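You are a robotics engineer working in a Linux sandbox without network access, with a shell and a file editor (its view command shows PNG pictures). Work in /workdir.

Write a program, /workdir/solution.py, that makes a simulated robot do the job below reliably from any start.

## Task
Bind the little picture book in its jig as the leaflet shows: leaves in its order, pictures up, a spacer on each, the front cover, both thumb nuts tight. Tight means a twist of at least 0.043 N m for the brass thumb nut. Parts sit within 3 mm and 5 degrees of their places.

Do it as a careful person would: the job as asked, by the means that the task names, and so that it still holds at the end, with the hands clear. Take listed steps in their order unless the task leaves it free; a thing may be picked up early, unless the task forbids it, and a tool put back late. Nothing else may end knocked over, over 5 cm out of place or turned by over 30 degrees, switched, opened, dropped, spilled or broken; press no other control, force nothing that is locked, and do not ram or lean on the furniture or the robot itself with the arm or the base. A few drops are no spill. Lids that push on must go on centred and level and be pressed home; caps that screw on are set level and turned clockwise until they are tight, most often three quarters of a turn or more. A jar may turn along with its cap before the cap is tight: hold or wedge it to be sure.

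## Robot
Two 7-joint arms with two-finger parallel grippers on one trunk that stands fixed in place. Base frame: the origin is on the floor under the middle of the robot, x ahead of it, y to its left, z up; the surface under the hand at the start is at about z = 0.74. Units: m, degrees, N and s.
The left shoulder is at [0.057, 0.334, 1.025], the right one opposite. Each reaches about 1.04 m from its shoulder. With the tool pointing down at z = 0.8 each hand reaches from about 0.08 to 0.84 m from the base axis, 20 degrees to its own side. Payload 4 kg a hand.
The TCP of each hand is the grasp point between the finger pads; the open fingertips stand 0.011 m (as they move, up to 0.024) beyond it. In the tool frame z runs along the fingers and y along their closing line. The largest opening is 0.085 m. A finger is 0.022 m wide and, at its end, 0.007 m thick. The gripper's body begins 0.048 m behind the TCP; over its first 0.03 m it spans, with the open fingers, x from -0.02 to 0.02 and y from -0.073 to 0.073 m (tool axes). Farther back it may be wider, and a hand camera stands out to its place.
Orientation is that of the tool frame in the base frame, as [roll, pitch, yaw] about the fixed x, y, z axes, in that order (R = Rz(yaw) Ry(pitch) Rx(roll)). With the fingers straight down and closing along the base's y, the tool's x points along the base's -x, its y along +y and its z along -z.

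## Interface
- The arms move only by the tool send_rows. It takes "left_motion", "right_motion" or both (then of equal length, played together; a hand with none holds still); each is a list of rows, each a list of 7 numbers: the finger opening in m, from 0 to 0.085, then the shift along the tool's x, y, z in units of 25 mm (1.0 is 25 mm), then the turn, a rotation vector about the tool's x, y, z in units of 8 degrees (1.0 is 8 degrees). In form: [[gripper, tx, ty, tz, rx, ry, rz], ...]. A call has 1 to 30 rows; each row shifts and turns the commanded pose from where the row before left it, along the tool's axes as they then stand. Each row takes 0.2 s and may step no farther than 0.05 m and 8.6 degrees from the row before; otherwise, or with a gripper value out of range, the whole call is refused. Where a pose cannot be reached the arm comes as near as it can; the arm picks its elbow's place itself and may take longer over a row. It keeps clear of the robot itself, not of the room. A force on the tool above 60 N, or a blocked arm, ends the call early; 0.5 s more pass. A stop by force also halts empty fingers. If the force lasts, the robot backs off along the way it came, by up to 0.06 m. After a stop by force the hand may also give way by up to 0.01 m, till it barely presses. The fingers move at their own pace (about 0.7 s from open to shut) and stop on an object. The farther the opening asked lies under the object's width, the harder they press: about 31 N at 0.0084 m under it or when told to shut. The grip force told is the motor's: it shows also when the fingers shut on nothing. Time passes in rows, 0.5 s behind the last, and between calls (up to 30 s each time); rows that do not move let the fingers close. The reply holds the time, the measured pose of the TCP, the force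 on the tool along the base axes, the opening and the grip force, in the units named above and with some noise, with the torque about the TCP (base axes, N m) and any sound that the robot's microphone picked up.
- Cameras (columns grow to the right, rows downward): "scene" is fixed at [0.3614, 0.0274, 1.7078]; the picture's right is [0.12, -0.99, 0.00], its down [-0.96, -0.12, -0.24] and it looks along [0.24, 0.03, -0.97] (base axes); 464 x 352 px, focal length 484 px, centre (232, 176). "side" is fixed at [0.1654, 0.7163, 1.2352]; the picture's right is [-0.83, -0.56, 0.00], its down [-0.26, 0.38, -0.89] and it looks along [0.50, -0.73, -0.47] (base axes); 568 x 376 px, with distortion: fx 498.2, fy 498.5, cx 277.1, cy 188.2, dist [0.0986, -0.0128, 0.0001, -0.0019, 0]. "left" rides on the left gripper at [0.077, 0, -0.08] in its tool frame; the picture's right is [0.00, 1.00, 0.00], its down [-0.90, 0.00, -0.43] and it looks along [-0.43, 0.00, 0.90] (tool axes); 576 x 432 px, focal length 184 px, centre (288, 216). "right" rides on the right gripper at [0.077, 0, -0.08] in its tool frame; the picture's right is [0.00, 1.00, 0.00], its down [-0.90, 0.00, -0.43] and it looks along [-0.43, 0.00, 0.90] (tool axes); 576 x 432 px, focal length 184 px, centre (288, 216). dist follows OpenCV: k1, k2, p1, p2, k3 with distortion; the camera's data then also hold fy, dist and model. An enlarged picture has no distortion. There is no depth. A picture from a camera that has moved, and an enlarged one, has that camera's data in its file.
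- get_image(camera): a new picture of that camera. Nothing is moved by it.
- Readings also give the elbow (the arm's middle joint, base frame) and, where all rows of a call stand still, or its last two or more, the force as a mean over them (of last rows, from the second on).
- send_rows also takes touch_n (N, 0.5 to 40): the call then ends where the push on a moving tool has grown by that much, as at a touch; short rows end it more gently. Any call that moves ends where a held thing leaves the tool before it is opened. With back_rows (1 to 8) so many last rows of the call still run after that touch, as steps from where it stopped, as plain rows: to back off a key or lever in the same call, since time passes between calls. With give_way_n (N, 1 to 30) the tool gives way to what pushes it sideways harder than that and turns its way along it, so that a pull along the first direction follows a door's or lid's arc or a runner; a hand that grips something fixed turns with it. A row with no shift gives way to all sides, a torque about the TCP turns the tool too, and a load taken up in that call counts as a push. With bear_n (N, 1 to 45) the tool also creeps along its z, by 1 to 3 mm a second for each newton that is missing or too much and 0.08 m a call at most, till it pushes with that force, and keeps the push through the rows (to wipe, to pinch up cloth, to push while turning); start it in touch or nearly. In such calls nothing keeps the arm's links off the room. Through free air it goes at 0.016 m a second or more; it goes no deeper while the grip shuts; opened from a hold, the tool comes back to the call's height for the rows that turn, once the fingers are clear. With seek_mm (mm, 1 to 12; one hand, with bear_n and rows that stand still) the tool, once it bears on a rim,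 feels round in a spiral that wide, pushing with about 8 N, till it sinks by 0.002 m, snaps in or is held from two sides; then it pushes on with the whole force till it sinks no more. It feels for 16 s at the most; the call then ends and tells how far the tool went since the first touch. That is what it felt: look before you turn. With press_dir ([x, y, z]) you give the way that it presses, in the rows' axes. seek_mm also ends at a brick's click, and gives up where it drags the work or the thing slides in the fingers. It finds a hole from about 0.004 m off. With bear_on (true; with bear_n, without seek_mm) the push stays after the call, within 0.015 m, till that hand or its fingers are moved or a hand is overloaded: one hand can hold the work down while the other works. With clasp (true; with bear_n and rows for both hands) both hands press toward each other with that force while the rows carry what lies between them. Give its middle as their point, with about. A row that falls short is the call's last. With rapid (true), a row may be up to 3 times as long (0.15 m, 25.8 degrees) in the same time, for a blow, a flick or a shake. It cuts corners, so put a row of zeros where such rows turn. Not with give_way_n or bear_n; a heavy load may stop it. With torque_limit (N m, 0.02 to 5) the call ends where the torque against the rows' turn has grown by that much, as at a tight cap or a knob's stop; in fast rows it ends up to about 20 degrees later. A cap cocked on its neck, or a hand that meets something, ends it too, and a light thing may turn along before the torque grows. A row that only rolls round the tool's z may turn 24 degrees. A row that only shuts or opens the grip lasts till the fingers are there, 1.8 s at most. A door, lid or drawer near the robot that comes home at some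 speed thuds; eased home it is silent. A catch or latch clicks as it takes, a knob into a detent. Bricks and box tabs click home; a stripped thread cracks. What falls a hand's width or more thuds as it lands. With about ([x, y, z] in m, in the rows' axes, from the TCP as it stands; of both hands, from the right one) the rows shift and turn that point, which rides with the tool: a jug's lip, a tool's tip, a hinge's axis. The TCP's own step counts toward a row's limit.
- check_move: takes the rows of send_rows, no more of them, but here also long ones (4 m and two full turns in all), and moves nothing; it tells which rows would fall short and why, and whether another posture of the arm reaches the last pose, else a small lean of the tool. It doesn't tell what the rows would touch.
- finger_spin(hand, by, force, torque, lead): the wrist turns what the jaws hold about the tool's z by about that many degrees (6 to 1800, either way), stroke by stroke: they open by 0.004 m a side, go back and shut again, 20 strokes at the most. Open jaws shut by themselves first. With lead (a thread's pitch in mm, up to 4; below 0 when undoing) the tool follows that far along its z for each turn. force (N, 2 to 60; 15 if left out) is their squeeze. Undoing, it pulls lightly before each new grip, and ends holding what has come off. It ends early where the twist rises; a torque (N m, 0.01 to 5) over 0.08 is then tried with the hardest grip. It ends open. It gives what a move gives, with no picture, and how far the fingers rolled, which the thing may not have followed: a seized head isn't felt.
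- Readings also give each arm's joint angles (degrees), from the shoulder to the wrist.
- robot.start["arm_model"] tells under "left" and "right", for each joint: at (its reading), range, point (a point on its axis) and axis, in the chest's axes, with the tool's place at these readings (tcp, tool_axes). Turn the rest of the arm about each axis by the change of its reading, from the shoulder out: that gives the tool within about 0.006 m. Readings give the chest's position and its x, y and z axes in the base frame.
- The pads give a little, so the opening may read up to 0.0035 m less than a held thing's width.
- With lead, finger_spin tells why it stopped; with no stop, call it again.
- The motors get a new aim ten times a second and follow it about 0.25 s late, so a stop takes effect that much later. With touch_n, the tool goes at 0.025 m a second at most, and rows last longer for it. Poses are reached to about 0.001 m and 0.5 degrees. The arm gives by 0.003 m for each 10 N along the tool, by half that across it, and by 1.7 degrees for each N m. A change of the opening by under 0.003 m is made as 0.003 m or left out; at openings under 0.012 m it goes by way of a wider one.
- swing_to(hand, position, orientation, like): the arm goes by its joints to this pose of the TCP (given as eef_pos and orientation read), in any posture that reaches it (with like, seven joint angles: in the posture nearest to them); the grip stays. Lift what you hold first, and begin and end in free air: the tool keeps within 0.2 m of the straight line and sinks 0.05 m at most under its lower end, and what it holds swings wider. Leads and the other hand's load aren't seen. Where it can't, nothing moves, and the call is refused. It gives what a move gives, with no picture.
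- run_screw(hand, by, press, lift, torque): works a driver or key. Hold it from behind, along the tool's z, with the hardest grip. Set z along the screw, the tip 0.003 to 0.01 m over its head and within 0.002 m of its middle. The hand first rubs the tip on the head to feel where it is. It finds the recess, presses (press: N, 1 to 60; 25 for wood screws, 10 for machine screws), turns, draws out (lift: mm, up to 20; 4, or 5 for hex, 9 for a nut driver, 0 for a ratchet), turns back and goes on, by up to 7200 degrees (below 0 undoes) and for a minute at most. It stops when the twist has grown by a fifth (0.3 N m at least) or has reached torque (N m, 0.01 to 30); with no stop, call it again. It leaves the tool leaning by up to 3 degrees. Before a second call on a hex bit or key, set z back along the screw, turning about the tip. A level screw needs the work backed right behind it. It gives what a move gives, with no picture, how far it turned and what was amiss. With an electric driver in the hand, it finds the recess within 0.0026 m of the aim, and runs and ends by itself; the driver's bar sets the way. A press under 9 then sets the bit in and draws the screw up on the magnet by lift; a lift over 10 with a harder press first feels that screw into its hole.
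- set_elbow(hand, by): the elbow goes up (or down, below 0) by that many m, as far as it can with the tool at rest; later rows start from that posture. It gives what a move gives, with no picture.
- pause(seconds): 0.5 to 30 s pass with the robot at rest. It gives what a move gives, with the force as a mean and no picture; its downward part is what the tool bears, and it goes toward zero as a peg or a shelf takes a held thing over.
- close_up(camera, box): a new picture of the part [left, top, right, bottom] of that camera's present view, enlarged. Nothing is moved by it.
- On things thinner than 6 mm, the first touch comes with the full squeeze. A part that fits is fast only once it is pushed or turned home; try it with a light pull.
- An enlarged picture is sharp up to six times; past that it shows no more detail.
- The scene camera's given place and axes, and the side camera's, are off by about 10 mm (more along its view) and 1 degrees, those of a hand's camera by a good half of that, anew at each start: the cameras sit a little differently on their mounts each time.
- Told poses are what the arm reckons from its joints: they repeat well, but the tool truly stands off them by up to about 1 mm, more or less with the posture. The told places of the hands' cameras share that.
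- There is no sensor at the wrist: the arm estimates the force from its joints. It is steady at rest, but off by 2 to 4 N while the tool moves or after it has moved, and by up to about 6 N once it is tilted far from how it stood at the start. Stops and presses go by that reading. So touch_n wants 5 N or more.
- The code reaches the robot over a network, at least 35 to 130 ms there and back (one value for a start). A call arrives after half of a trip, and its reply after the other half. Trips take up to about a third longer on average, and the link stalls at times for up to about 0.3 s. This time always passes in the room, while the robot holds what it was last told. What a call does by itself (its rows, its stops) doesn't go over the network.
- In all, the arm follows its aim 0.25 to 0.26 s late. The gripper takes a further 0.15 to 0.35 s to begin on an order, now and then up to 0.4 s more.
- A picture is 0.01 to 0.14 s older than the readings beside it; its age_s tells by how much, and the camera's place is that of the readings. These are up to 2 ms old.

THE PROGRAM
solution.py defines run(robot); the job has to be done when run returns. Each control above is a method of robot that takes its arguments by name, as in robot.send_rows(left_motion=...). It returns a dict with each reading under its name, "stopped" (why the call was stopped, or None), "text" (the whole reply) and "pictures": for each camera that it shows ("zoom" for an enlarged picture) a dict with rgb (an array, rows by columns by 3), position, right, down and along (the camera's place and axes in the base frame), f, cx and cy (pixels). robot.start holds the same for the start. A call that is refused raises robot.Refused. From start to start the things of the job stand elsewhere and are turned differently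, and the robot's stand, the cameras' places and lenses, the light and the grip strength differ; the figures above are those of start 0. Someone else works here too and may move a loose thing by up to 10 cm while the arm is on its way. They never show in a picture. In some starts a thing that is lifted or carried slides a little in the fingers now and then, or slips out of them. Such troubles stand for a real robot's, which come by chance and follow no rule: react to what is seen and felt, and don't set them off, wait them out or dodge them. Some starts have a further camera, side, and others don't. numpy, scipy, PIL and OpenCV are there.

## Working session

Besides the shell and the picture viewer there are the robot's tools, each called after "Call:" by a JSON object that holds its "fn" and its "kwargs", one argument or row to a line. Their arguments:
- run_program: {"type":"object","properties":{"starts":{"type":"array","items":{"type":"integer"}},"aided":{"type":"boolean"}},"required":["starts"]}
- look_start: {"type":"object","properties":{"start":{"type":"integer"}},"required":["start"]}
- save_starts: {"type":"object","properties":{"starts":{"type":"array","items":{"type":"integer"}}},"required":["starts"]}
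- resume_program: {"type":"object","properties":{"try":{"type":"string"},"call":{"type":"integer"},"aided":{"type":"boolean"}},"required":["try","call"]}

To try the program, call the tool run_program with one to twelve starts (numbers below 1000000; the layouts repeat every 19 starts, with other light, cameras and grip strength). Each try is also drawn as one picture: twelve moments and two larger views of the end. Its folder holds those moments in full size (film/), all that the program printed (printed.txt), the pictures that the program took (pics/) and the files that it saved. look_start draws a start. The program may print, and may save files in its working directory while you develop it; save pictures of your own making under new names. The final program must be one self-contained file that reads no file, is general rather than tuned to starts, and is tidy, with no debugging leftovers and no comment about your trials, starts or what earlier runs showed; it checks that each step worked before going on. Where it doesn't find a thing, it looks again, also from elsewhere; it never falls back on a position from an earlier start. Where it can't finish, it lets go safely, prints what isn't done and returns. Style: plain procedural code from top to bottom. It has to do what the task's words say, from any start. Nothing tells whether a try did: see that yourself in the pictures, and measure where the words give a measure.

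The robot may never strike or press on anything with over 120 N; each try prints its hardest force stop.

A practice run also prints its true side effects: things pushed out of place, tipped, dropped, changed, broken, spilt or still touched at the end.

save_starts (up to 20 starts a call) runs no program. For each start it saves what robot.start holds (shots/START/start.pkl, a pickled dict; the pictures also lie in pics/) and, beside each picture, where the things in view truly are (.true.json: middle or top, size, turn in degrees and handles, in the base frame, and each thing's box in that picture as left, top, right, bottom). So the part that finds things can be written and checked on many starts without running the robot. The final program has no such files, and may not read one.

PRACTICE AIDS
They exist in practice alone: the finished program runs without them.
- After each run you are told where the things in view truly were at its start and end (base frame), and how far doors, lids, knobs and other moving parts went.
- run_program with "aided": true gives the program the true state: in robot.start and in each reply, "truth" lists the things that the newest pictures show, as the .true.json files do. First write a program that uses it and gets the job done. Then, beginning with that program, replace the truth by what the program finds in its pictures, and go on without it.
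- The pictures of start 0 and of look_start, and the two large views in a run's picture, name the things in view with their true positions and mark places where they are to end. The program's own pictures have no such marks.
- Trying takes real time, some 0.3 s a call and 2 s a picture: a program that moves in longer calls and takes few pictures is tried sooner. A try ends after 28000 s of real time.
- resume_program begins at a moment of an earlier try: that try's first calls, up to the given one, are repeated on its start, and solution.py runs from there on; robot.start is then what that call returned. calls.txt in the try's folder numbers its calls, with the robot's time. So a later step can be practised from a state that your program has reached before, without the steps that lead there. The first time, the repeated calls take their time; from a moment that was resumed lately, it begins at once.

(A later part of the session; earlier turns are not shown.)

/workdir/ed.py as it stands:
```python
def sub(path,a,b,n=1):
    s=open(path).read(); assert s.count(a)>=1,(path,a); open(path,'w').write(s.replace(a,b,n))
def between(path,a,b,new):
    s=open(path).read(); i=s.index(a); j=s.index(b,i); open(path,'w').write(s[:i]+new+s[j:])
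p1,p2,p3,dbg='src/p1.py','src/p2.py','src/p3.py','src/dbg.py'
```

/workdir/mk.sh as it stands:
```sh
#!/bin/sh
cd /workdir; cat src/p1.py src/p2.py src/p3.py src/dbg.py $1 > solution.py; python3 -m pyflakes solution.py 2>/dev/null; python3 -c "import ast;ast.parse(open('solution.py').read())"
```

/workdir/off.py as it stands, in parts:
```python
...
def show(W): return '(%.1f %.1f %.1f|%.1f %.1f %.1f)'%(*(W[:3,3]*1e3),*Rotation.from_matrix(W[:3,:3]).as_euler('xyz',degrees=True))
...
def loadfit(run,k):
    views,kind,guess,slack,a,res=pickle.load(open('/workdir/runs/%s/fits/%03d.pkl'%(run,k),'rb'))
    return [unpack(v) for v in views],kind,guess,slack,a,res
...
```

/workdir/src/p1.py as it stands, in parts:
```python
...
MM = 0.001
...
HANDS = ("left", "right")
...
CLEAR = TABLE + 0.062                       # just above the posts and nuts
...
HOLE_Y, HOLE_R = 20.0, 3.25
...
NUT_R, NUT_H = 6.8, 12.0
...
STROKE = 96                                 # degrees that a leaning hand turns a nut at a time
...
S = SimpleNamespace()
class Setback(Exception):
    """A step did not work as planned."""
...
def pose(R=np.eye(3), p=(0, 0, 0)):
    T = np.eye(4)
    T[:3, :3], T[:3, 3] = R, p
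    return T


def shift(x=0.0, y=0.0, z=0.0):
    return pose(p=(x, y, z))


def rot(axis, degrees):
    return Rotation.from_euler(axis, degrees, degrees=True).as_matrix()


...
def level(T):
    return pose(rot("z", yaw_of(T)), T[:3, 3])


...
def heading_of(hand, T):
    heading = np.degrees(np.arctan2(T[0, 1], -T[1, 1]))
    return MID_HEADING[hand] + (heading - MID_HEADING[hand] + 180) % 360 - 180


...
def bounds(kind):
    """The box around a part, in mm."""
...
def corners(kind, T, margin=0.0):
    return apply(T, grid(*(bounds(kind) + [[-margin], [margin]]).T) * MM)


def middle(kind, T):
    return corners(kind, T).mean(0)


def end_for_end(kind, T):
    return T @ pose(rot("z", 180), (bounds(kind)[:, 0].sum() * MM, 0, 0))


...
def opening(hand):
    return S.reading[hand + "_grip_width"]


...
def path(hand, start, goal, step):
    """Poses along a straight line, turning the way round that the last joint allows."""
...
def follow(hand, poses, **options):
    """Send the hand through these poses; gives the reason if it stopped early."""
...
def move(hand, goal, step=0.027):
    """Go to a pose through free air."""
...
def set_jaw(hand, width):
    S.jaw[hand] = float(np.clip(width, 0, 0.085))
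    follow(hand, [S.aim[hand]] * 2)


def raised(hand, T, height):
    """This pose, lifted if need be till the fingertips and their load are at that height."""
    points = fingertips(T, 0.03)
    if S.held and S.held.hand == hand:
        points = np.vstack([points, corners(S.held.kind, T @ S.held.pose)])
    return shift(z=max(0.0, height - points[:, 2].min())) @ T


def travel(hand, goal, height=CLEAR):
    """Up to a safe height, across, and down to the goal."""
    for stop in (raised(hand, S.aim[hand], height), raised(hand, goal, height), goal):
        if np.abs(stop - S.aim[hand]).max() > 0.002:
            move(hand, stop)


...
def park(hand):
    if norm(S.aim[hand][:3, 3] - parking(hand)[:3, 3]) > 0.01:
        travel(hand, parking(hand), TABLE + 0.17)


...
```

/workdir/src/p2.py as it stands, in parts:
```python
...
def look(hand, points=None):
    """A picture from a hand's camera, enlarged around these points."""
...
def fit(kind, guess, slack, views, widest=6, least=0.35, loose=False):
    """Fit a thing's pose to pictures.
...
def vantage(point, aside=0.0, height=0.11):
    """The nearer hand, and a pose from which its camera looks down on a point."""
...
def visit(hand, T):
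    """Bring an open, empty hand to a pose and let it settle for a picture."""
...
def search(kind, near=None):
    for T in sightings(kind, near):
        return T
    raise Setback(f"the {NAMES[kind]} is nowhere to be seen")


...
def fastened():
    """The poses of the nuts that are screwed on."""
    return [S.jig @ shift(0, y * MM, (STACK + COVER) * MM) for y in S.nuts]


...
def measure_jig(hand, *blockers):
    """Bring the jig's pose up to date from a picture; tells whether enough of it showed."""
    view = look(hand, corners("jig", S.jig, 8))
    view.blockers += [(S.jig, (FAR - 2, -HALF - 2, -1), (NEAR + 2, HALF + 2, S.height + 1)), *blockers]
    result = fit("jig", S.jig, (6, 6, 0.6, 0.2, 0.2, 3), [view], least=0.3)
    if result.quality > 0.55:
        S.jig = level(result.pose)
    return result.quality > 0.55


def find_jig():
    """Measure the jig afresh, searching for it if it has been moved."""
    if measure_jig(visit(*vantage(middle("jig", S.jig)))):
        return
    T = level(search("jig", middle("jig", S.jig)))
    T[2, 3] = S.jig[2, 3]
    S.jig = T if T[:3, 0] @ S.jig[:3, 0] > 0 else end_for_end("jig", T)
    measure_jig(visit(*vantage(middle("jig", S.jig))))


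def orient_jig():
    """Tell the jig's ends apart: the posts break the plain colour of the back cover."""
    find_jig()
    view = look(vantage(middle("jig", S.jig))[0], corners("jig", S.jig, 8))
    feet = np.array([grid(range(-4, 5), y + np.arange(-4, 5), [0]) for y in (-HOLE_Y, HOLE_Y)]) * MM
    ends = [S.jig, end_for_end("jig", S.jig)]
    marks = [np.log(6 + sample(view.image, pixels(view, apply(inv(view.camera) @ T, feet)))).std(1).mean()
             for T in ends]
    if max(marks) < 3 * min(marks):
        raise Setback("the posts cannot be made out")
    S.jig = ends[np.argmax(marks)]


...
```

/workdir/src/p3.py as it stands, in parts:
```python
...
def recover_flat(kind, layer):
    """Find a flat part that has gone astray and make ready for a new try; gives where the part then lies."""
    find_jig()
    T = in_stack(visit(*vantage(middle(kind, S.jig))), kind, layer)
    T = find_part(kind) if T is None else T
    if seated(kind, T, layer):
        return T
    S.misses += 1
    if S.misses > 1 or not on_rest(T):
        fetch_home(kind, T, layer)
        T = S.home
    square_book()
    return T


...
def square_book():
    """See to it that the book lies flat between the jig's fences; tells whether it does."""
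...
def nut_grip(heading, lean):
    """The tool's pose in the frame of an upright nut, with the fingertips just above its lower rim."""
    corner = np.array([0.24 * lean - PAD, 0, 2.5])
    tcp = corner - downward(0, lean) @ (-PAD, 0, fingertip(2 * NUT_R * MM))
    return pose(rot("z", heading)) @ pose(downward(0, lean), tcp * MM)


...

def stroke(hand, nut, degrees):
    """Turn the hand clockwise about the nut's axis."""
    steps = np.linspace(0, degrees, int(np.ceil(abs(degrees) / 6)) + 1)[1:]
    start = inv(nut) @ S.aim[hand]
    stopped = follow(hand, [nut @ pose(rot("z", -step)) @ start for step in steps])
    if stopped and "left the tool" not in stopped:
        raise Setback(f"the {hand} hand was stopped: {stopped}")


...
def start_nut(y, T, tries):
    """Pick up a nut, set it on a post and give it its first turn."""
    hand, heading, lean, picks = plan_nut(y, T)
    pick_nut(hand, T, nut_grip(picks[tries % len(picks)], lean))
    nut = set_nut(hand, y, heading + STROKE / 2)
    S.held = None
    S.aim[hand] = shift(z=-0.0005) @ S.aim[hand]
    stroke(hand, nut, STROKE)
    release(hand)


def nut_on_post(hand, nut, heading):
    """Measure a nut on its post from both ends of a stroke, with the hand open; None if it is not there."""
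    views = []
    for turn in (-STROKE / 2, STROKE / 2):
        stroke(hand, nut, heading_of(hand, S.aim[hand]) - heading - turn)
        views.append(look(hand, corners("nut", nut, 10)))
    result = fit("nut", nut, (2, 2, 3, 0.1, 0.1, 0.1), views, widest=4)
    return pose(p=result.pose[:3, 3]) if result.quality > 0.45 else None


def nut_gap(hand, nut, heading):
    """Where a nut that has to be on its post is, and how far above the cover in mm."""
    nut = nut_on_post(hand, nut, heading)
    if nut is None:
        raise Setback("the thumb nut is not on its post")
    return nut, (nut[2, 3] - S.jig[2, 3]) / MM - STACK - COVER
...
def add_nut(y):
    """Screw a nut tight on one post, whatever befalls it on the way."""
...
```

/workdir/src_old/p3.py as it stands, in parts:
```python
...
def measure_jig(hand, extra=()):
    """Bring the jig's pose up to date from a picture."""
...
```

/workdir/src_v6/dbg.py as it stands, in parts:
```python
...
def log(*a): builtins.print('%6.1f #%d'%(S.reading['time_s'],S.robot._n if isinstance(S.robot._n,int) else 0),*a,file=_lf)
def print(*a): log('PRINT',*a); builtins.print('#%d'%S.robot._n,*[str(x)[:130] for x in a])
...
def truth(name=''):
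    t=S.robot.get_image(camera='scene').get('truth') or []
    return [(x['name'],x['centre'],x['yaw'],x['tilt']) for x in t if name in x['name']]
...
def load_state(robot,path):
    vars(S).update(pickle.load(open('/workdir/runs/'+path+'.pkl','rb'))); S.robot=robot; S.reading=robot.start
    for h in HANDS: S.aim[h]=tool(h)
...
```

View /tmp/a.png

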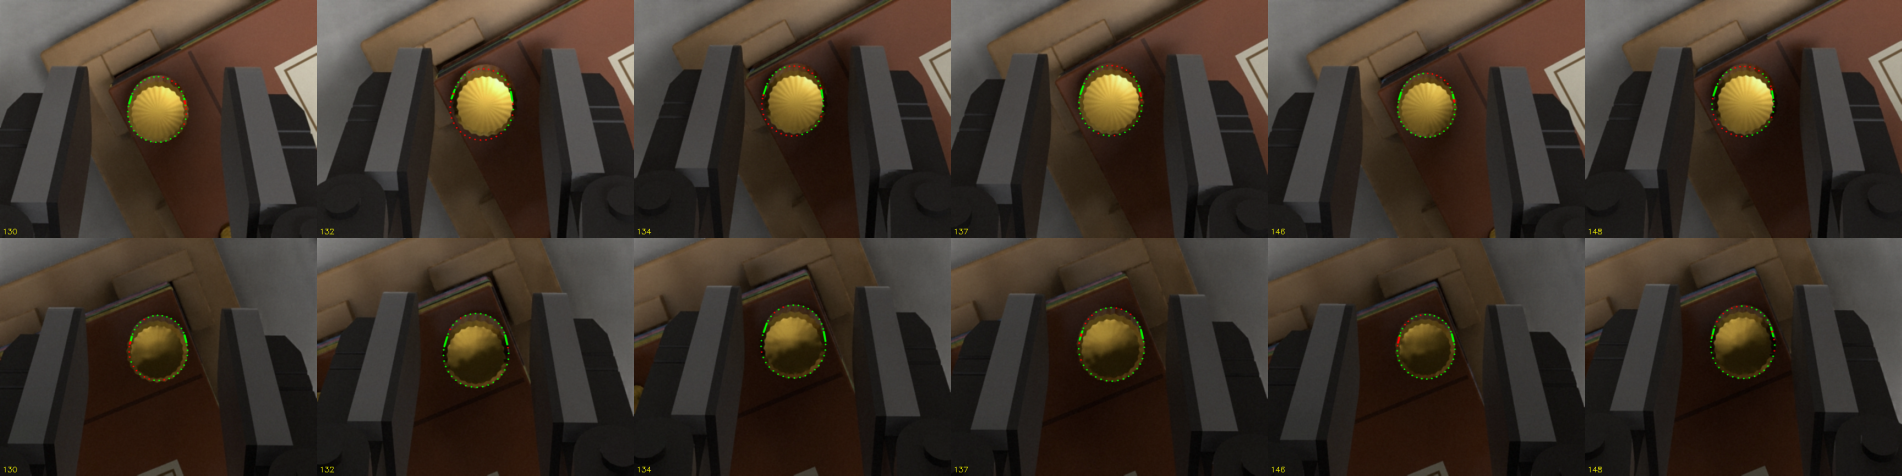

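```bash
cd /workdir && cp -r src src_v7 && for d in runs/039_* runs/040_*; do echo -n "$d: "; grep "NUT gap\|PLAN nut" $d/log.txt | awk '/PLAN/{l=$7} /gap/{printf "%s ", $NF} /PLAN/{printf "|%s ", l}' | cut -c1-200; echo; done
cat > /tmp/j.py <<'E'
exec(open('/workdir/off.py').read())
import re
run='040_start115'
for l in open('/workdir/runs/%s/log.txt'%run):
    m=re.search(r'fit(\d+) (\w+) jig',l)
    if m and int(m.group(1))<80:
        print(l.strip()[:150])
        if m.group(2)=='measure_jig':
            views,kind,guess,slack,a,res=loadfit(run,int(m.group(1)))
            for sl in ((6,6,2,.2,.2,3),(6,6,4,.2,.2,3),(6,6,8,.2,.2,3)):
                r=fit(kind,guess,sl,views,least=.3); print('      ',sl,'%.2f'%r.quality,show(r.pose))
E
python3 /tmp/j.py
```

```text
runs/039_start100: |0, |0, 4.65 4.96 3.44 1.82 0.29 |0, |0, 4.49 4.76 3.05 1.68 0.23 

runs/039_start101: |0, |0, 4.85 5.05 3.76 1.95 0.31 |0, |0, 4.68 4.80 3.59 1.49 -0.00 

runs/039_start102: |0, |0, 5.92 5.82 4.27 2.68 1.02 |0, |0, None |0, |0, 5.11 5.61 4.13 2.58 0.70 

runs/039_start103: |0, |0, 5.48 5.93 4.29 2.58 1.77 |0, |0, 5.34 5.43 3.74 2.22 0.76 

runs/039_start104: |0, |0, 5.23 5.18 2.75 2.20 0.21 |0, |0, 3.79 4.38 2.85 0.68 -0.74 

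runs/039_start105: |15, |15, 5.61 4.85 3.71 1.91 1.34 0.37 |0, |0, 5.26 5.17 3.63 2.17 0.68 

runs/039_start106: |0, |0, 4.97 5.21 3.91 1.42 -0.03 |0, |0, 4.57 4.27 3.30 1.06 -0.05 

runs/039_start107: |0, |0, 5.04 5.22 3.36 2.07 0.50 |0, |0, None |0, |0, 4.50 5.22 3.21 1.72 0.36 

runs/039_start108: |0, |0, 5.29 5.62 3.43 1.94 0.43 |0, |0, 4.10 4.68 3.25 1.62 0.42 

runs/039_start109: |0, |0, 4.14 4.59 3.13 1.46 0.11 |0, |0, None |0, |0, 3.70 4.45 2.60 1.48 0.14 

runs/039_start110: |27, |27, 5.98 6.36 5.38 5.37 2.88 0.88 0.71 |18, |18, 5.48 5.16 4.05 2.93 1.83 0.99 

runs/039_start111: |0, |0, 5.75 5.44 4.51 2.81 1.59 |0, |0, None |0, |0, 5.19 5.70 4.01 2.55 0.95 

runs/040_start112: |0, |0, 4.68 4.42 3.00 1.51 0.19 |0, |0, None |0, |0, 4.07 4.26 2.66 0.88 -0.35 

runs/040_start113: |0, |0, 4.49 4.62 3.71 1.91 0.33 |0, |0, 4.43 4.60 2.67 0.93 -0.36 

runs/040_start114: |0, |0, 4.50 4.63 2.74 0.98 0.21 |0, |0, 4.47 4.22 2.61 1.40 -0.05 

runs/040_start115: 
runs/040_start116: |9, |0, 4.46 4.82 3.22 1.61 0.27 |0, |0, 4.37 4.88 3.06 1.68 0.25 

runs/040_start117: |0, |0, 5.24 5.51 3.83 2.11 0.97 |0, |0, 5.24 4.99 3.53 2.27 0.95 

runs/040_start118: |0, |0, 5.38 5.44 4.05 2.57 0.87 |0, |0, 4.89 5.01 3.36 1.81 0.45 

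runs/040_start119: |0, |0, 4.94 4.50 3.26 1.62 0.90 |0, |0, 4.38 4.71 3.30 1.52 0.35 

runs/040_start120: |0, |0, 4.90 5.26 3.62 1.97 0.47 |0, |0, 4.86 4.88 3.69 2.05 0.78 

runs/040_start121: |0, |0, None |0, |0, 5.16 5.24 3.50 2.25 0.97 |0, |0, 5.27 5.55 3.51 2.03 0.87 

runs/040_start124: |15, |15, 6.24 5.77 4.94 3.93 2.49 1.78 |0, |0, 5.32 5.68 4.18 2.33 1.15 

runs/040_start129: |27, |27, 5.70 6.23 6.66 4.74 3.65 3.80 3.10 2.42 3.33 3.10 |27, 2.66 2.83 1.94 3.15 3.84 None |27, None |27, |27, None |27, |27, None |27, |27, None |27, |27, None |27, |27, None |27, |27, None |27, 

17.2 #7 fit001 spot jig q 1.00 n 238 (612.3 131.3 746.1|0.2 -0.0 89.7) d (6.3 -6.3 -15.9|0.2 -0.0 -0.3)
102.9 #81 fit031 spot jig q 1.00 n 237 (610.0 137.6 759.2|-0.1 -0.1 90.2) d (2.1 -2.5 -2.8|-0.1 -0.1 0.2)
126.6 #117 fit064 measure_jig jig q 0.50 n 119 (610.4 136.1 759.7|0.0 0.0 89.9) d (-1.4 -0.4 0.4|0.0 0.0 -0.3)
       (6, 6, 2, 0.2, 0.2, 3) 1.00 (610.1 136.9 762.0|0.0 0.0 89.9)
       (6, 6, 4, 0.2, 0.2, 3) 1.00 (610.1 136.9 762.1|0.0 0.0 89.9)
       (6, 6, 8, 0.2, 0.2, 3) 1.00 (610.1 136.9 762.1|0.0 0.0 89.9)
128.3 #121 fit065 spot jig q 1.00 n 238 (610.0 136.9 762.4|0.2 0.0 89.9) d (-0.1 0.5 0.4|0.2 0.0 -0.1)
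130.6 #124 fit066 measure_jig jig q 0.50 n 119 (610.3 135.8 759.5|0.0 0.0 89.9) d (-1.1 -0.3 0.3|0.0 0.0 0.0)
       (6, 6, 2, 0.2, 0.2, 3) 1.00 (609.9 136.7 762.4|0.0 0.0 89.9)
       (6, 6, 4, 0.2, 0.2, 3) 1.00 (609.9 136.6 762.4|0.0 0.0 89.9)
       (6, 6, 8, 0.2, 0.2, 3) 1.00 (609.9 136.6 762.4|0.0 0.0 89.9)
145.1 #139 fit070 measure_jig jig q 0.93 n 100 (609.2 135.6 759.3|-0.0 0.0 90.0) d (-1.3 0.8 0.0|-0.0 0.0 0.0)
       (6, 6, 2, 0.2, 0.2, 3) 0.93 (609.3 135.7 759.7|-0.0 0.0 90.0)
       (6, 6, 4, 0.2, 0.2, 3) 1.00 (609.7 135.9 761.5|-0.0 0.0 90.0)
       (6, 6, 8, 0.2, 0.2, 3) 1.00 (609.7 135.9 761.5|-0.0 -0.0 90.0)
155.8 #148 fit072 measure_jig jig q 0.50 n 120 (609.1 135.9 759.5|-0.0 0.0 89.9) d (0.3 0.1 0.2|-0.0 0.0 -0.0)
       (6, 6, 2, 0.2, 0.2, 3) 1.00 (609.7 136.2 762.1|0.0 -0.1 89.9)
       (6, 6, 4, 0.2, 0.2, 3) 1.00 (609.7 136.2 762.1|0.0 -0.1 89.9)
       (6, 6, 8, 0.2, 0.2, 3) 1.00 (609.7 136.2 762.1|0.0 -0.1 89.9)
159.0 #151 fit073 measure_jig jig q 0.50 n 119 (610.3 136.0 759.6|0.0 0.0 90.0) d (0.4 -1.2 0.4|0.0 0.0 -0.0)
       (6, 6, 2, 0.2, 0.2, 3) 1.00 (610.0 136.8 762.1|0.0 0.0 89.9)
       (6, 6, 4, 0.2, 0.2, 3) 1.00 (610.0 136.7 762.2|0.0 0.0 89.9)
       (6, 6, 8, 0.2, 0.2, 3) 1.00 (610.0 136.7 762.2|0.0 0.0 89.9)
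160.6 #155 fit074 spot jig q 1.00 n 238 (610.1 136.7 762.2|0.3 0.1 89.9) d (-0.3 0.4 0.2|0.3 0.1 -0.1)
162.9 #158 fit075 measure_jig jig q 0.50 n 119 (610.4 136.1 759.6|0.0 0.0 89.9) d (-0.6 -0.3 0.3|0.0 0.0 0.0)
       (6, 6, 2, 0.2, 0.2, 3) 1.00 (610.1 136.9 762.2|0.0 0.0 89.9)
       (6, 6, 4, 0.2, 0.2, 3) 1.00 (610.1 136.9 762.3|0.0 0.0 89.9)
       (6, 6, 8, 0.2, 0.2, 3) 1.00 (610.1 136.9 762.3|0.0 0.0 89.9)
```

```bash
cd /workdir && cat > /tmp/j.py <<'E'
exec(open('/workdir/off.py').read())
import re
from multiprocessing import Pool
def one(run):
    out=[]
    for l in open('/workdir/runs/%s/log.txt'%run):
        m=re.search(r'fit(\d+) measure_jig jig q (\S+)',l)
        if m and len(out)<16:
            views,kind,guess,slack,a,res=loadfit(run,int(m.group(1)))
            if len(views[0].blockers)>11: continue
            r=fit(kind,guess,(6,6,4,.2,.2,3),views,least=.3); out.append('%.1f/%.1f%s'%(res[2,3]*1e3-760,r.pose[2,3]*1e3-760,'' if r.quality>.95 else '(q%.2f)'%r.quality))
    return run+' '+' '.join(out)
runs=sorted(os.path.basename(d) for d in glob.glob('/workdir/runs/039_*')+glob.glob('/workdir/runs/040_*'))
with Pool(4) as p:
    for s in p.map(one,runs): print(s)
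E
nproc; time python3 /tmp/j.py
```

```text
2
039_start100 2.0/2.0 1.2/1.2 1.2/1.2 1.3/1.2 1.3/1.3 1.2/1.2 1.2/1.2 1.3/1.3 1.3/1.3 1.5/1.5 1.9/2.0 1.9/1.9 1.5/1.5 2.0/2.1 2.0/2.0 1.8/1.9
039_start101 1.6/1.8 1.8/1.9 1.6/1.6 0.3/0.0 1.6/1.6 1.6/1.6 1.6/1.7 1.5/1.5 1.5/1.5 1.5/1.5 1.7/1.7 1.8/1.7 1.8/1.8
039_start102 2.3/2.4 1.8/1.7 1.8/1.8 2.5/2.6 2.3/2.2 2.5/2.5 2.1/2.1 1.8/1.8 1.5/1.5 1.6/1.6 1.4/1.4 1.9/1.9 2.3/2.4 2.4/2.4 2.4/2.5 2.4/2.4
039_start103 0.9/0.9 1.2/1.3 1.0/1.0 0.4/0.4 1.0/1.0 1.4/1.5 1.1/1.1 1.2/1.2 1.2/1.2 0.5/0.5 0.6/0.6 0.5/0.5 0.7/0.7
039_start104 1.4/1.5 1.4/1.5 1.2/1.1 0.9/0.8 1.0/1.0 1.0/1.0 0.7/0.6 0.7/0.6 0.7/0.7 1.0/1.0 1.3/1.3 1.3/1.3 1.6/1.6
039_start105 1.6/1.7 1.7/1.7 1.7/1.7 1.4/1.4 1.4/1.5 1.8/1.8 1.6/1.6 1.5/1.5 2.0/2.0 1.5/1.5 1.9/2.0 1.5/1.5 1.4/1.4 1.5/1.6 1.6/1.6 1.5/1.6
039_start106 0.9/0.9 1.1/1.1 0.5/0.5 0.9/1.0 0.8/0.8 0.7/0.7 1.0/1.0 0.3/0.2 0.8/0.8 1.1/1.2 1.1/1.1 0.7/0.8 0.8/0.9
039_start107 1.9/2.1 2.0/2.0 2.1/2.1 1.9/1.9 2.0/2.1 2.3/2.3 2.0/2.0 2.2/2.3 2.2/2.2 2.2/2.2 2.1/2.2 2.2/2.2 2.1/2.1 2.2/2.3 1.8/1.8 1.9/1.9
039_start108 1.7/1.6 1.5/1.5 1.6/1.5 1.7/1.6 1.4/1.4 1.3/1.2 1.4/1.4 1.3/1.3 1.5/1.5 1.2/1.1 1.5/1.6 1.4/1.3 1.2/1.2
039_start109 2.2/2.2 1.3/1.2 1.0/0.9 1.8/1.8 1.2/1.2 1.3/1.3 1.0/1.0 1.1/1.1 1.0/1.0 1.6/1.7 2.0/2.0 2.0/1.9 1.7/1.7 1.9/1.9 1.9/1.9 1.9/1.8
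039_start110 1.0/0.9 1.3/1.3 1.3/1.3 3.1/3.2 2.8/1.3 1.7/0.7 1.3/1.1 2.9/3.0 2.4/1.2 3.2/3.2 2.8/1.4 2.0/0.9 1.2/1.1 1.4/1.3 1.2/1.1
039_start111 1.4/1.4 2.3/2.4 2.2/2.2 1.3/1.2 2.2/2.2 2.4/2.5 2.3/2.3 2.4/2.4 2.2/2.2 1.3/1.3 1.3/1.3 1.1/1.2 1.3/1.3 1.4/1.5 1.6/1.7
040_start112 2.2/2.3 1.5/1.5 1.3/1.3 1.8/1.8 1.5/1.5 1.3/1.3 1.0/1.0 1.2/1.2 1.1/1.1 1.8/1.9 2.1/2.1 2.0/2.1 1.9/1.9 1.9/1.9 2.0/2.1
040_start113 1.8/1.9 2.2/2.2 1.7/1.7 1.1/1.1 1.7/1.7 2.1/2.1 1.8/1.9 2.0/2.1 1.9/1.9 1.9/1.9 1.9/1.9 2.1/2.2 1.9/1.9
040_start114 1.5/1.6 1.3/1.3 1.2/1.2 1.5/1.5 1.3/1.3 1.3/1.4 1.1/1.1 1.0/1.0 1.0/1.0 1.1/1.1 1.4/1.4 1.5/1.5 1.3/1.3
040_start115 -0.3/2.1 -0.5/2.4 -0.5/2.1 -0.4/2.2 -0.4/2.3 -0.4/2.3 -0.3/2.1 -0.4/2.2 -0.4/2.2 -0.3/2.2 -0.4/2.3 -0.4/2.3 -0.4/2.3 -0.3/2.0 -0.4/2.2 -0.3/2.1
040_start116 2.2/2.2 1.7/1.7 1.5/1.5 1.9/2.0 1.5/1.5 1.9/1.9 1.4/1.3 1.2/1.2 1.3/1.2 1.5/1.5 2.0/2.1 2.2/2.2 1.9/2.0
040_start117 1.3/1.4 1.4/1.4 1.1/1.1 1.1/1.1 1.1/1.1 1.3/1.3 1.5/1.5 1.2/1.2 1.3/1.3 1.2/1.2 1.1/1.1 1.3/1.4 1.2/1.3 1.3/1.4 1.4/1.4 1.2/1.2
040_start118 1.1/1.3 1.0/1.0 0.9/0.9 1.1/1.1 1.1/1.1 1.8/1.9 1.0/0.9 0.8/0.8 0.9/0.9 0.8/0.8 1.2/1.3 1.1/1.2 0.9/1.0 1.1/1.1 1.1/1.1 0.9/0.9
040_start119 1.5/1.5 1.0/1.0 1.2/1.2 1.4/1.4 1.1/1.1 0.9/0.9 1.2/1.2 1.1/1.1 0.9/0.9 1.2/1.2 1.4/1.5 1.6/1.6 1.6/1.7
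040_start120 1.7/1.9 1.6/1.6 1.7/1.7 0.6/0.5 1.7/1.7 1.4/1.3 1.6/1.6 1.3/1.3 1.6/1.6 1.7/1.7 1.7/1.7 1.3/1.3 1.5/1.6 1.7/1.8 1.5/1.5 1.7/1.8
040_start121 2.2/2.3 1.6/1.6 2.0/2.1 1.8/1.9 2.0/2.0 1.7/1.7 1.9/2.0 1.7/1.6 1.9/2.0 1.8/1.7 2.2/2.4 2.3/2.4 1.8/1.7 2.1/2.2 2.3/2.4 2.3/2.3
040_start124 2.5/2.5 2.5/2.4(q0.80) 2.6/2.6 1.0/0.9 2.0/2.1 2.0/2.0 2.3/2.3 0.9/0.8 1.9/2.0 0.8/0.7 1.9/2.1 2.0/2.0 2.4/2.5 2.3/2.3 2.4/2.4
040_start129 1.5/1.6 1.7/1.7 1.6/1.6 1.3/1.2 1.6/1.7 1.6/1.6 1.6/1.5 1.7/1.7 1.5/1.4 1.3/1.3 1.6/1.7 1.5/1.5 1.6/1.6 1.6/1.6 1.6/1.6(q0.89) 1.7/1.7(q0.89)
real	0m7.619s
user	0m13.833s
sys	0m0.778s
```

```bash
cd /workdir && cat > /tmp/e.py <<'E'
exec(open('/workdir/ed.py').read())
sub(p2,'''    result = fit("jig", S.jig, (6, 6, 0.6, 0.2, 0.2, 3), [view], least=0.3)''','''    result = fit("jig", S.jig, (6, 6, 0.6 if blockers else 4, 0.2, 0.2, 3), [view], least=0.3)''')
between(p2,'def find_jig():','def orient_jig','''def find_jig():
    """Measure the jig afresh, searching for it if it has been moved; tells whether the close view bore it out."""
    if measure_jig(visit(*vantage(middle("jig", S.jig)))):
        return True
    T = level(search("jig", middle("jig", S.jig)))
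    S.jig = T if T[:3, 0] @ S.jig[:3, 0] > 0 else end_for_end("jig", T)
    return measure_jig(visit(*vantage(middle("jig", S.jig))))


''')
sub(p2,'''    find_jig()
    view = look(vantage''','''    if not find_jig():
        raise Setback("the jig cannot be made out from close by")
    view = look(vantage''')
sub(p3,'''def stroke(hand, nut, degrees):
    """Turn the hand clockwise about the nut's axis."""
    steps = np.linspace(0, degrees, int(np.ceil(abs(degrees) / 6)) + 1)[1:]
    start = inv(nut) @ S.aim[hand]''','''def stroke(hand, nut, degrees, sink=0.0):
    """Turn the hand clockwise about the nut's axis, aiming lower by sink in mm."""
    steps = np.linspace(0, degrees, int(np.ceil(abs(degrees) / 6)) + 1)[1:]
    start = shift(z=-sink * MM) @ inv(nut) @ S.aim[hand]''')
sub(p3,'''    S.aim[hand] = shift(z=-0.0005) @ S.aim[hand]
    stroke(hand, nut, STROKE)''','''    stroke(hand, nut, STROKE)''')
sub(p3,'''        views.append(look(hand, corners("nut", nut, 10)))
    result = fit("nut", nut, (2, 2, 3''','''        views.append(look(hand, corners("nut", nut, 10)))
    if norm((views[0].camera - views[1].camera)[:3, 3]) < 0.09:     # too close together to tell its height
        here = S.aim[hand]
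        travel(hand, pose(p=rot("z", heading + turn) @ (-0.1, 0, 0)) @ raised(hand, here, CLEAR + 0.008), CLEAR + 0.008)
        follow(hand, [S.aim[hand]])
        views.append(look(hand, corners("nut", nut, 10)))
        travel(hand, here, CLEAR + 0.008)
    for view in views:
        view.blockers += [(T, *bounds("nut")) for T in fastened()]
    result = fit("nut", nut, (2, 2, 3''')
E
python3 /tmp/e.py; grep -n "def stroke_tight" -A 26 src/p3.py; cat src/e15.py; ls runs | tail -50 | tr '\n' ' '
```

```text
679:def stroke_tight(hand, heading, lean, nut):
680-    """Run a nut down with a leaning hand.
681-
682-    Its wrist cannot tell the nut's twist from the post's, so it turns on past the end of the thread.
683-    There the pads slip on the knurl, which takes more twist than the job asks.
684-    """
685-    advance = PITCH * STROKE / 360
686-    nut, gap = nut_gap(hand, nut, heading)
687-    to_go = min(gap + 1, THREAD - advance) + 0.6 * PITCH
688-    for _ in range(8):
689-        low = shift(z=-min(1, gap) * MM) @ nut
690-        for count in range(min(6, int(np.ceil(to_go / advance)))):
691-            stroke(hand, nut, heading_of(hand, S.aim[hand]) - heading - STROKE / 2)
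692-            move(hand, shift(z=-np.clip(gap - 1, 0, count * advance) * MM) @ low @ nut_grip(heading + STROKE / 2, lean))
693-            set_jaw(hand, 0.009)
694-            stroke(hand, nut, STROKE)
695-            to_go -= advance * (opening(hand) / MM > 2 * NUT_R - 1.5)
696-            set_jaw(hand, 0.024)
697-        nut, gap = nut_gap(hand, nut, heading)
698-        if to_go <= 0 and gap < SEATED:
699-            return
700-        to_go = to_go if to_go > 0 else gap
701-    raise Setback("the thumb nut does not get tight")
702-
703-
704-def tighten_nut(y):
705-    """Run the nut on this post down tight; tells whether there is one."""

def T3(): log('TRUTH',truth('nut'),truth('cover'),truth('jig'))
_stk=stroke
def stroke(hand,nut,deg):
    _stk(hand,nut,deg)
    if S.jaw[hand]<.012: log('TR',truth('nut'),truth('back cover'))
def run(robot):
    load_state(robot,STATE)
    add_nut(-HOLE_Y,[]); T3()
    add_nut(HOLE_Y,[-HOLE_Y]); T3()
    log(square_book()); T3()
STATE='024_start34/s9'
034_start35 034_start36 035_start41 035_start43 035_start44 035_start46 035_start47 035_start48 035_start52 035_start53 035_start54 035_start55 036_start47 037_start47 038_start78 038_start79 038_start80 038_start81 038_start82 038_start83 038_start84 038_start85 038_start86 038_start87 038_start88 038_start91 039_start100 039_start101 039_start102 039_start103 039_start104 039_start105 039_start106 039_start107 039_start108 039_start109 039_start110 039_start111 040_start112 040_start113 040_start114 040_start115 040_start116 040_start117 040_start118 040_start119 040_start120 040_start121 040_start124 040_start129 
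```

```bash
cd /workdir && cat > /tmp/e.py <<'E'
exec(open('/workdir/ed.py').read())
sub(p3,'''            stroke(hand, nut, heading_of(hand, S.aim[hand]) - heading - STROKE / 2)
            move(hand, shift(z=-np.clip(gap - 1, 0, count * advance) * MM) @ low @ nut_grip(heading + STROKE / 2, lean))
            set_jaw(hand, 0.009)
            stroke(hand, nut, STROKE)
            to_go -= advance * (opening(hand) / MM > 2 * NUT_R - 1.5)
            set_jaw(hand, 0.024)
''','''            stroke(hand, nut, heading_of(hand, S.aim[hand]) - heading - STROKE / 2)
            move(hand, shift(z=-np.clip(gap - 1, 0, count * advance) * MM) @ low @ nut_grip(heading + STROKE / 2, lean))
            set_jaw(hand, 0.009)
            stroke(hand, nut, STROKE, 1.5)
            to_go -= advance * (opening(hand) / MM > 2 * NUT_R - 1.5)
            S.jaw[hand] = 0.024
            follow(hand, [shift(z=0.0015) @ S.aim[hand]] * 2)
''')
E
python3 /tmp/e.py
cat > src/e16.py <<'E'

def T3(): log('TRUTH',truth('nut'),truth('cover'),truth('jig'))
_stk=stroke
def stroke(hand,nut,deg,*a):
    t0=list(S.reading[hand+'_torque'])
    _stk(hand,nut,deg,*a)
    if S.jaw[hand]<.012:
        log('TQ',t0,S.reading[hand+'_torque']); t=truth(); log('TR',[x[1:] for x in t if 'nut' in x[0] or 'back cover' in x[0]])
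def run(robot):
    load_state(robot,STATE)
    add_nut(-HOLE_Y); T3()
    add_nut(HOLE_Y); T3()
    log(square_book()); T3()
    for h in HANDS: park(h)
STATE='040_start129/s9'
E
./mk.sh src/e16.py; sed -n 350,356p runs/040_start129/calls.txt | cut -c1-150
```

```text
350 434.6 s send_rows
351 436.0 s send_rows
352 436.1 s close_up
353 436.3 s close_up
354 439.1 s send_rows
355 440.0 s send_rows
356 440.1 s close_up
```

Call:
{"fn": "resume_program", "kwargs": {
  "try": "runs/040_start129",
  "call": 353,
  "aided": true
}}

```text
start 129: the program ran to its end; ended at 1283 s after 539 calls; force stops 0; side effects: none; picture: runs/041_start129/film.png
truly, at the start (base frame, m): blue picture leaf middle [0.678, 0.086, 0.756], turned -11.0 degrees; card spacer middle [0.651, -0.002, 0.755], turned -88.0 degrees; pink picture leaf middle [0.754, -0.283, 0.756], turned 10.0 degrees; card spacer middle [0.653, -0.046, 0.755], turned -88.0 degrees; green picture leaf middle [0.71, 0.243, 0.756], turned -11.0 degrees; card spacer middle [0.654, -0.09, 0.755], turned -88.0 degrees; yellow picture leaf middle [0.694, 0.164, 0.756], turned -11.0 degrees; card spacer middle [0.656, -0.134, 0.755], turned -88.0 degrees; front cover middle [0.74, -0.204, 0.756], turned 10.0 degrees; brass thumb nut middle [0.592, -0.13, 0.746], turned -169.0 degrees; brass thumb nut middle [0.638, -0.241, 0.746], turned 115.0 degrees; blue pen barrel middle [0.618, -0.473, 0.794], turned -90.0 degrees; red pen barrel middle [0.66, -0.473, 0.794], turned -90.0 degrees; red pen refill middle [0.618, -0.519, 0.806], turned -90.0 degrees; purple pen barrel middle [0.702, -0.473, 0.794], turned -90.0 degrees; black pen refill middle [0.66, -0.519, 0.806], turned -90.0 degrees
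truly, at the end (base frame, m): blue picture leaf middle [0.758, -0.06, 0.764], turned -89.0 degrees; card spacer middle [0.758, -0.014, 0.778], turned -90.0 degrees; pink picture leaf middle [0.758, -0.06, 0.769], turned -89.0 degrees; card spacer middle [0.758, -0.013, 0.774], turned -89.0 degrees; green picture leaf middle [0.758, -0.06, 0.773], turned -89.0 degrees; card spacer middle [0.758, -0.014, 0.765], turned -89.0 degrees; yellow picture leaf middle [0.757, -0.06, 0.777], turned -90.0 degrees; card spacer middle [0.758, -0.013, 0.769], turned -89.0 degrees; front cover middle [0.757, -0.061, 0.782], turned -90.0 degrees; brass thumb nut middle [0.738, -0.014, 0.79], turned -135.0 degrees; brass thumb nut middle [0.778, -0.013, 0.79], turned -179.0 degrees; blue pen barrel middle [0.618, -0.473, 0.794], turned -90.0 degrees; blue tape gun middle [0.579, 0.439, 0.769], turned 10.0 degrees; red pen refill middle [0.618, -0.519, 0.806], turned -90.0 degrees; red pen barrel middle [0.66, -0.473, 0.794], turned -90.0 degrees; brown carton right bottom flap middle [0.46, 0.655, 0.744], turned to -0.0 degrees (shut 90.0, open 0.0)
truly, parts that move: brown carton right bottom flap turns from 90 (shut) to 0 (open) degrees: -0 at the start, -0 to -0 on the way, -0 at the end
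```

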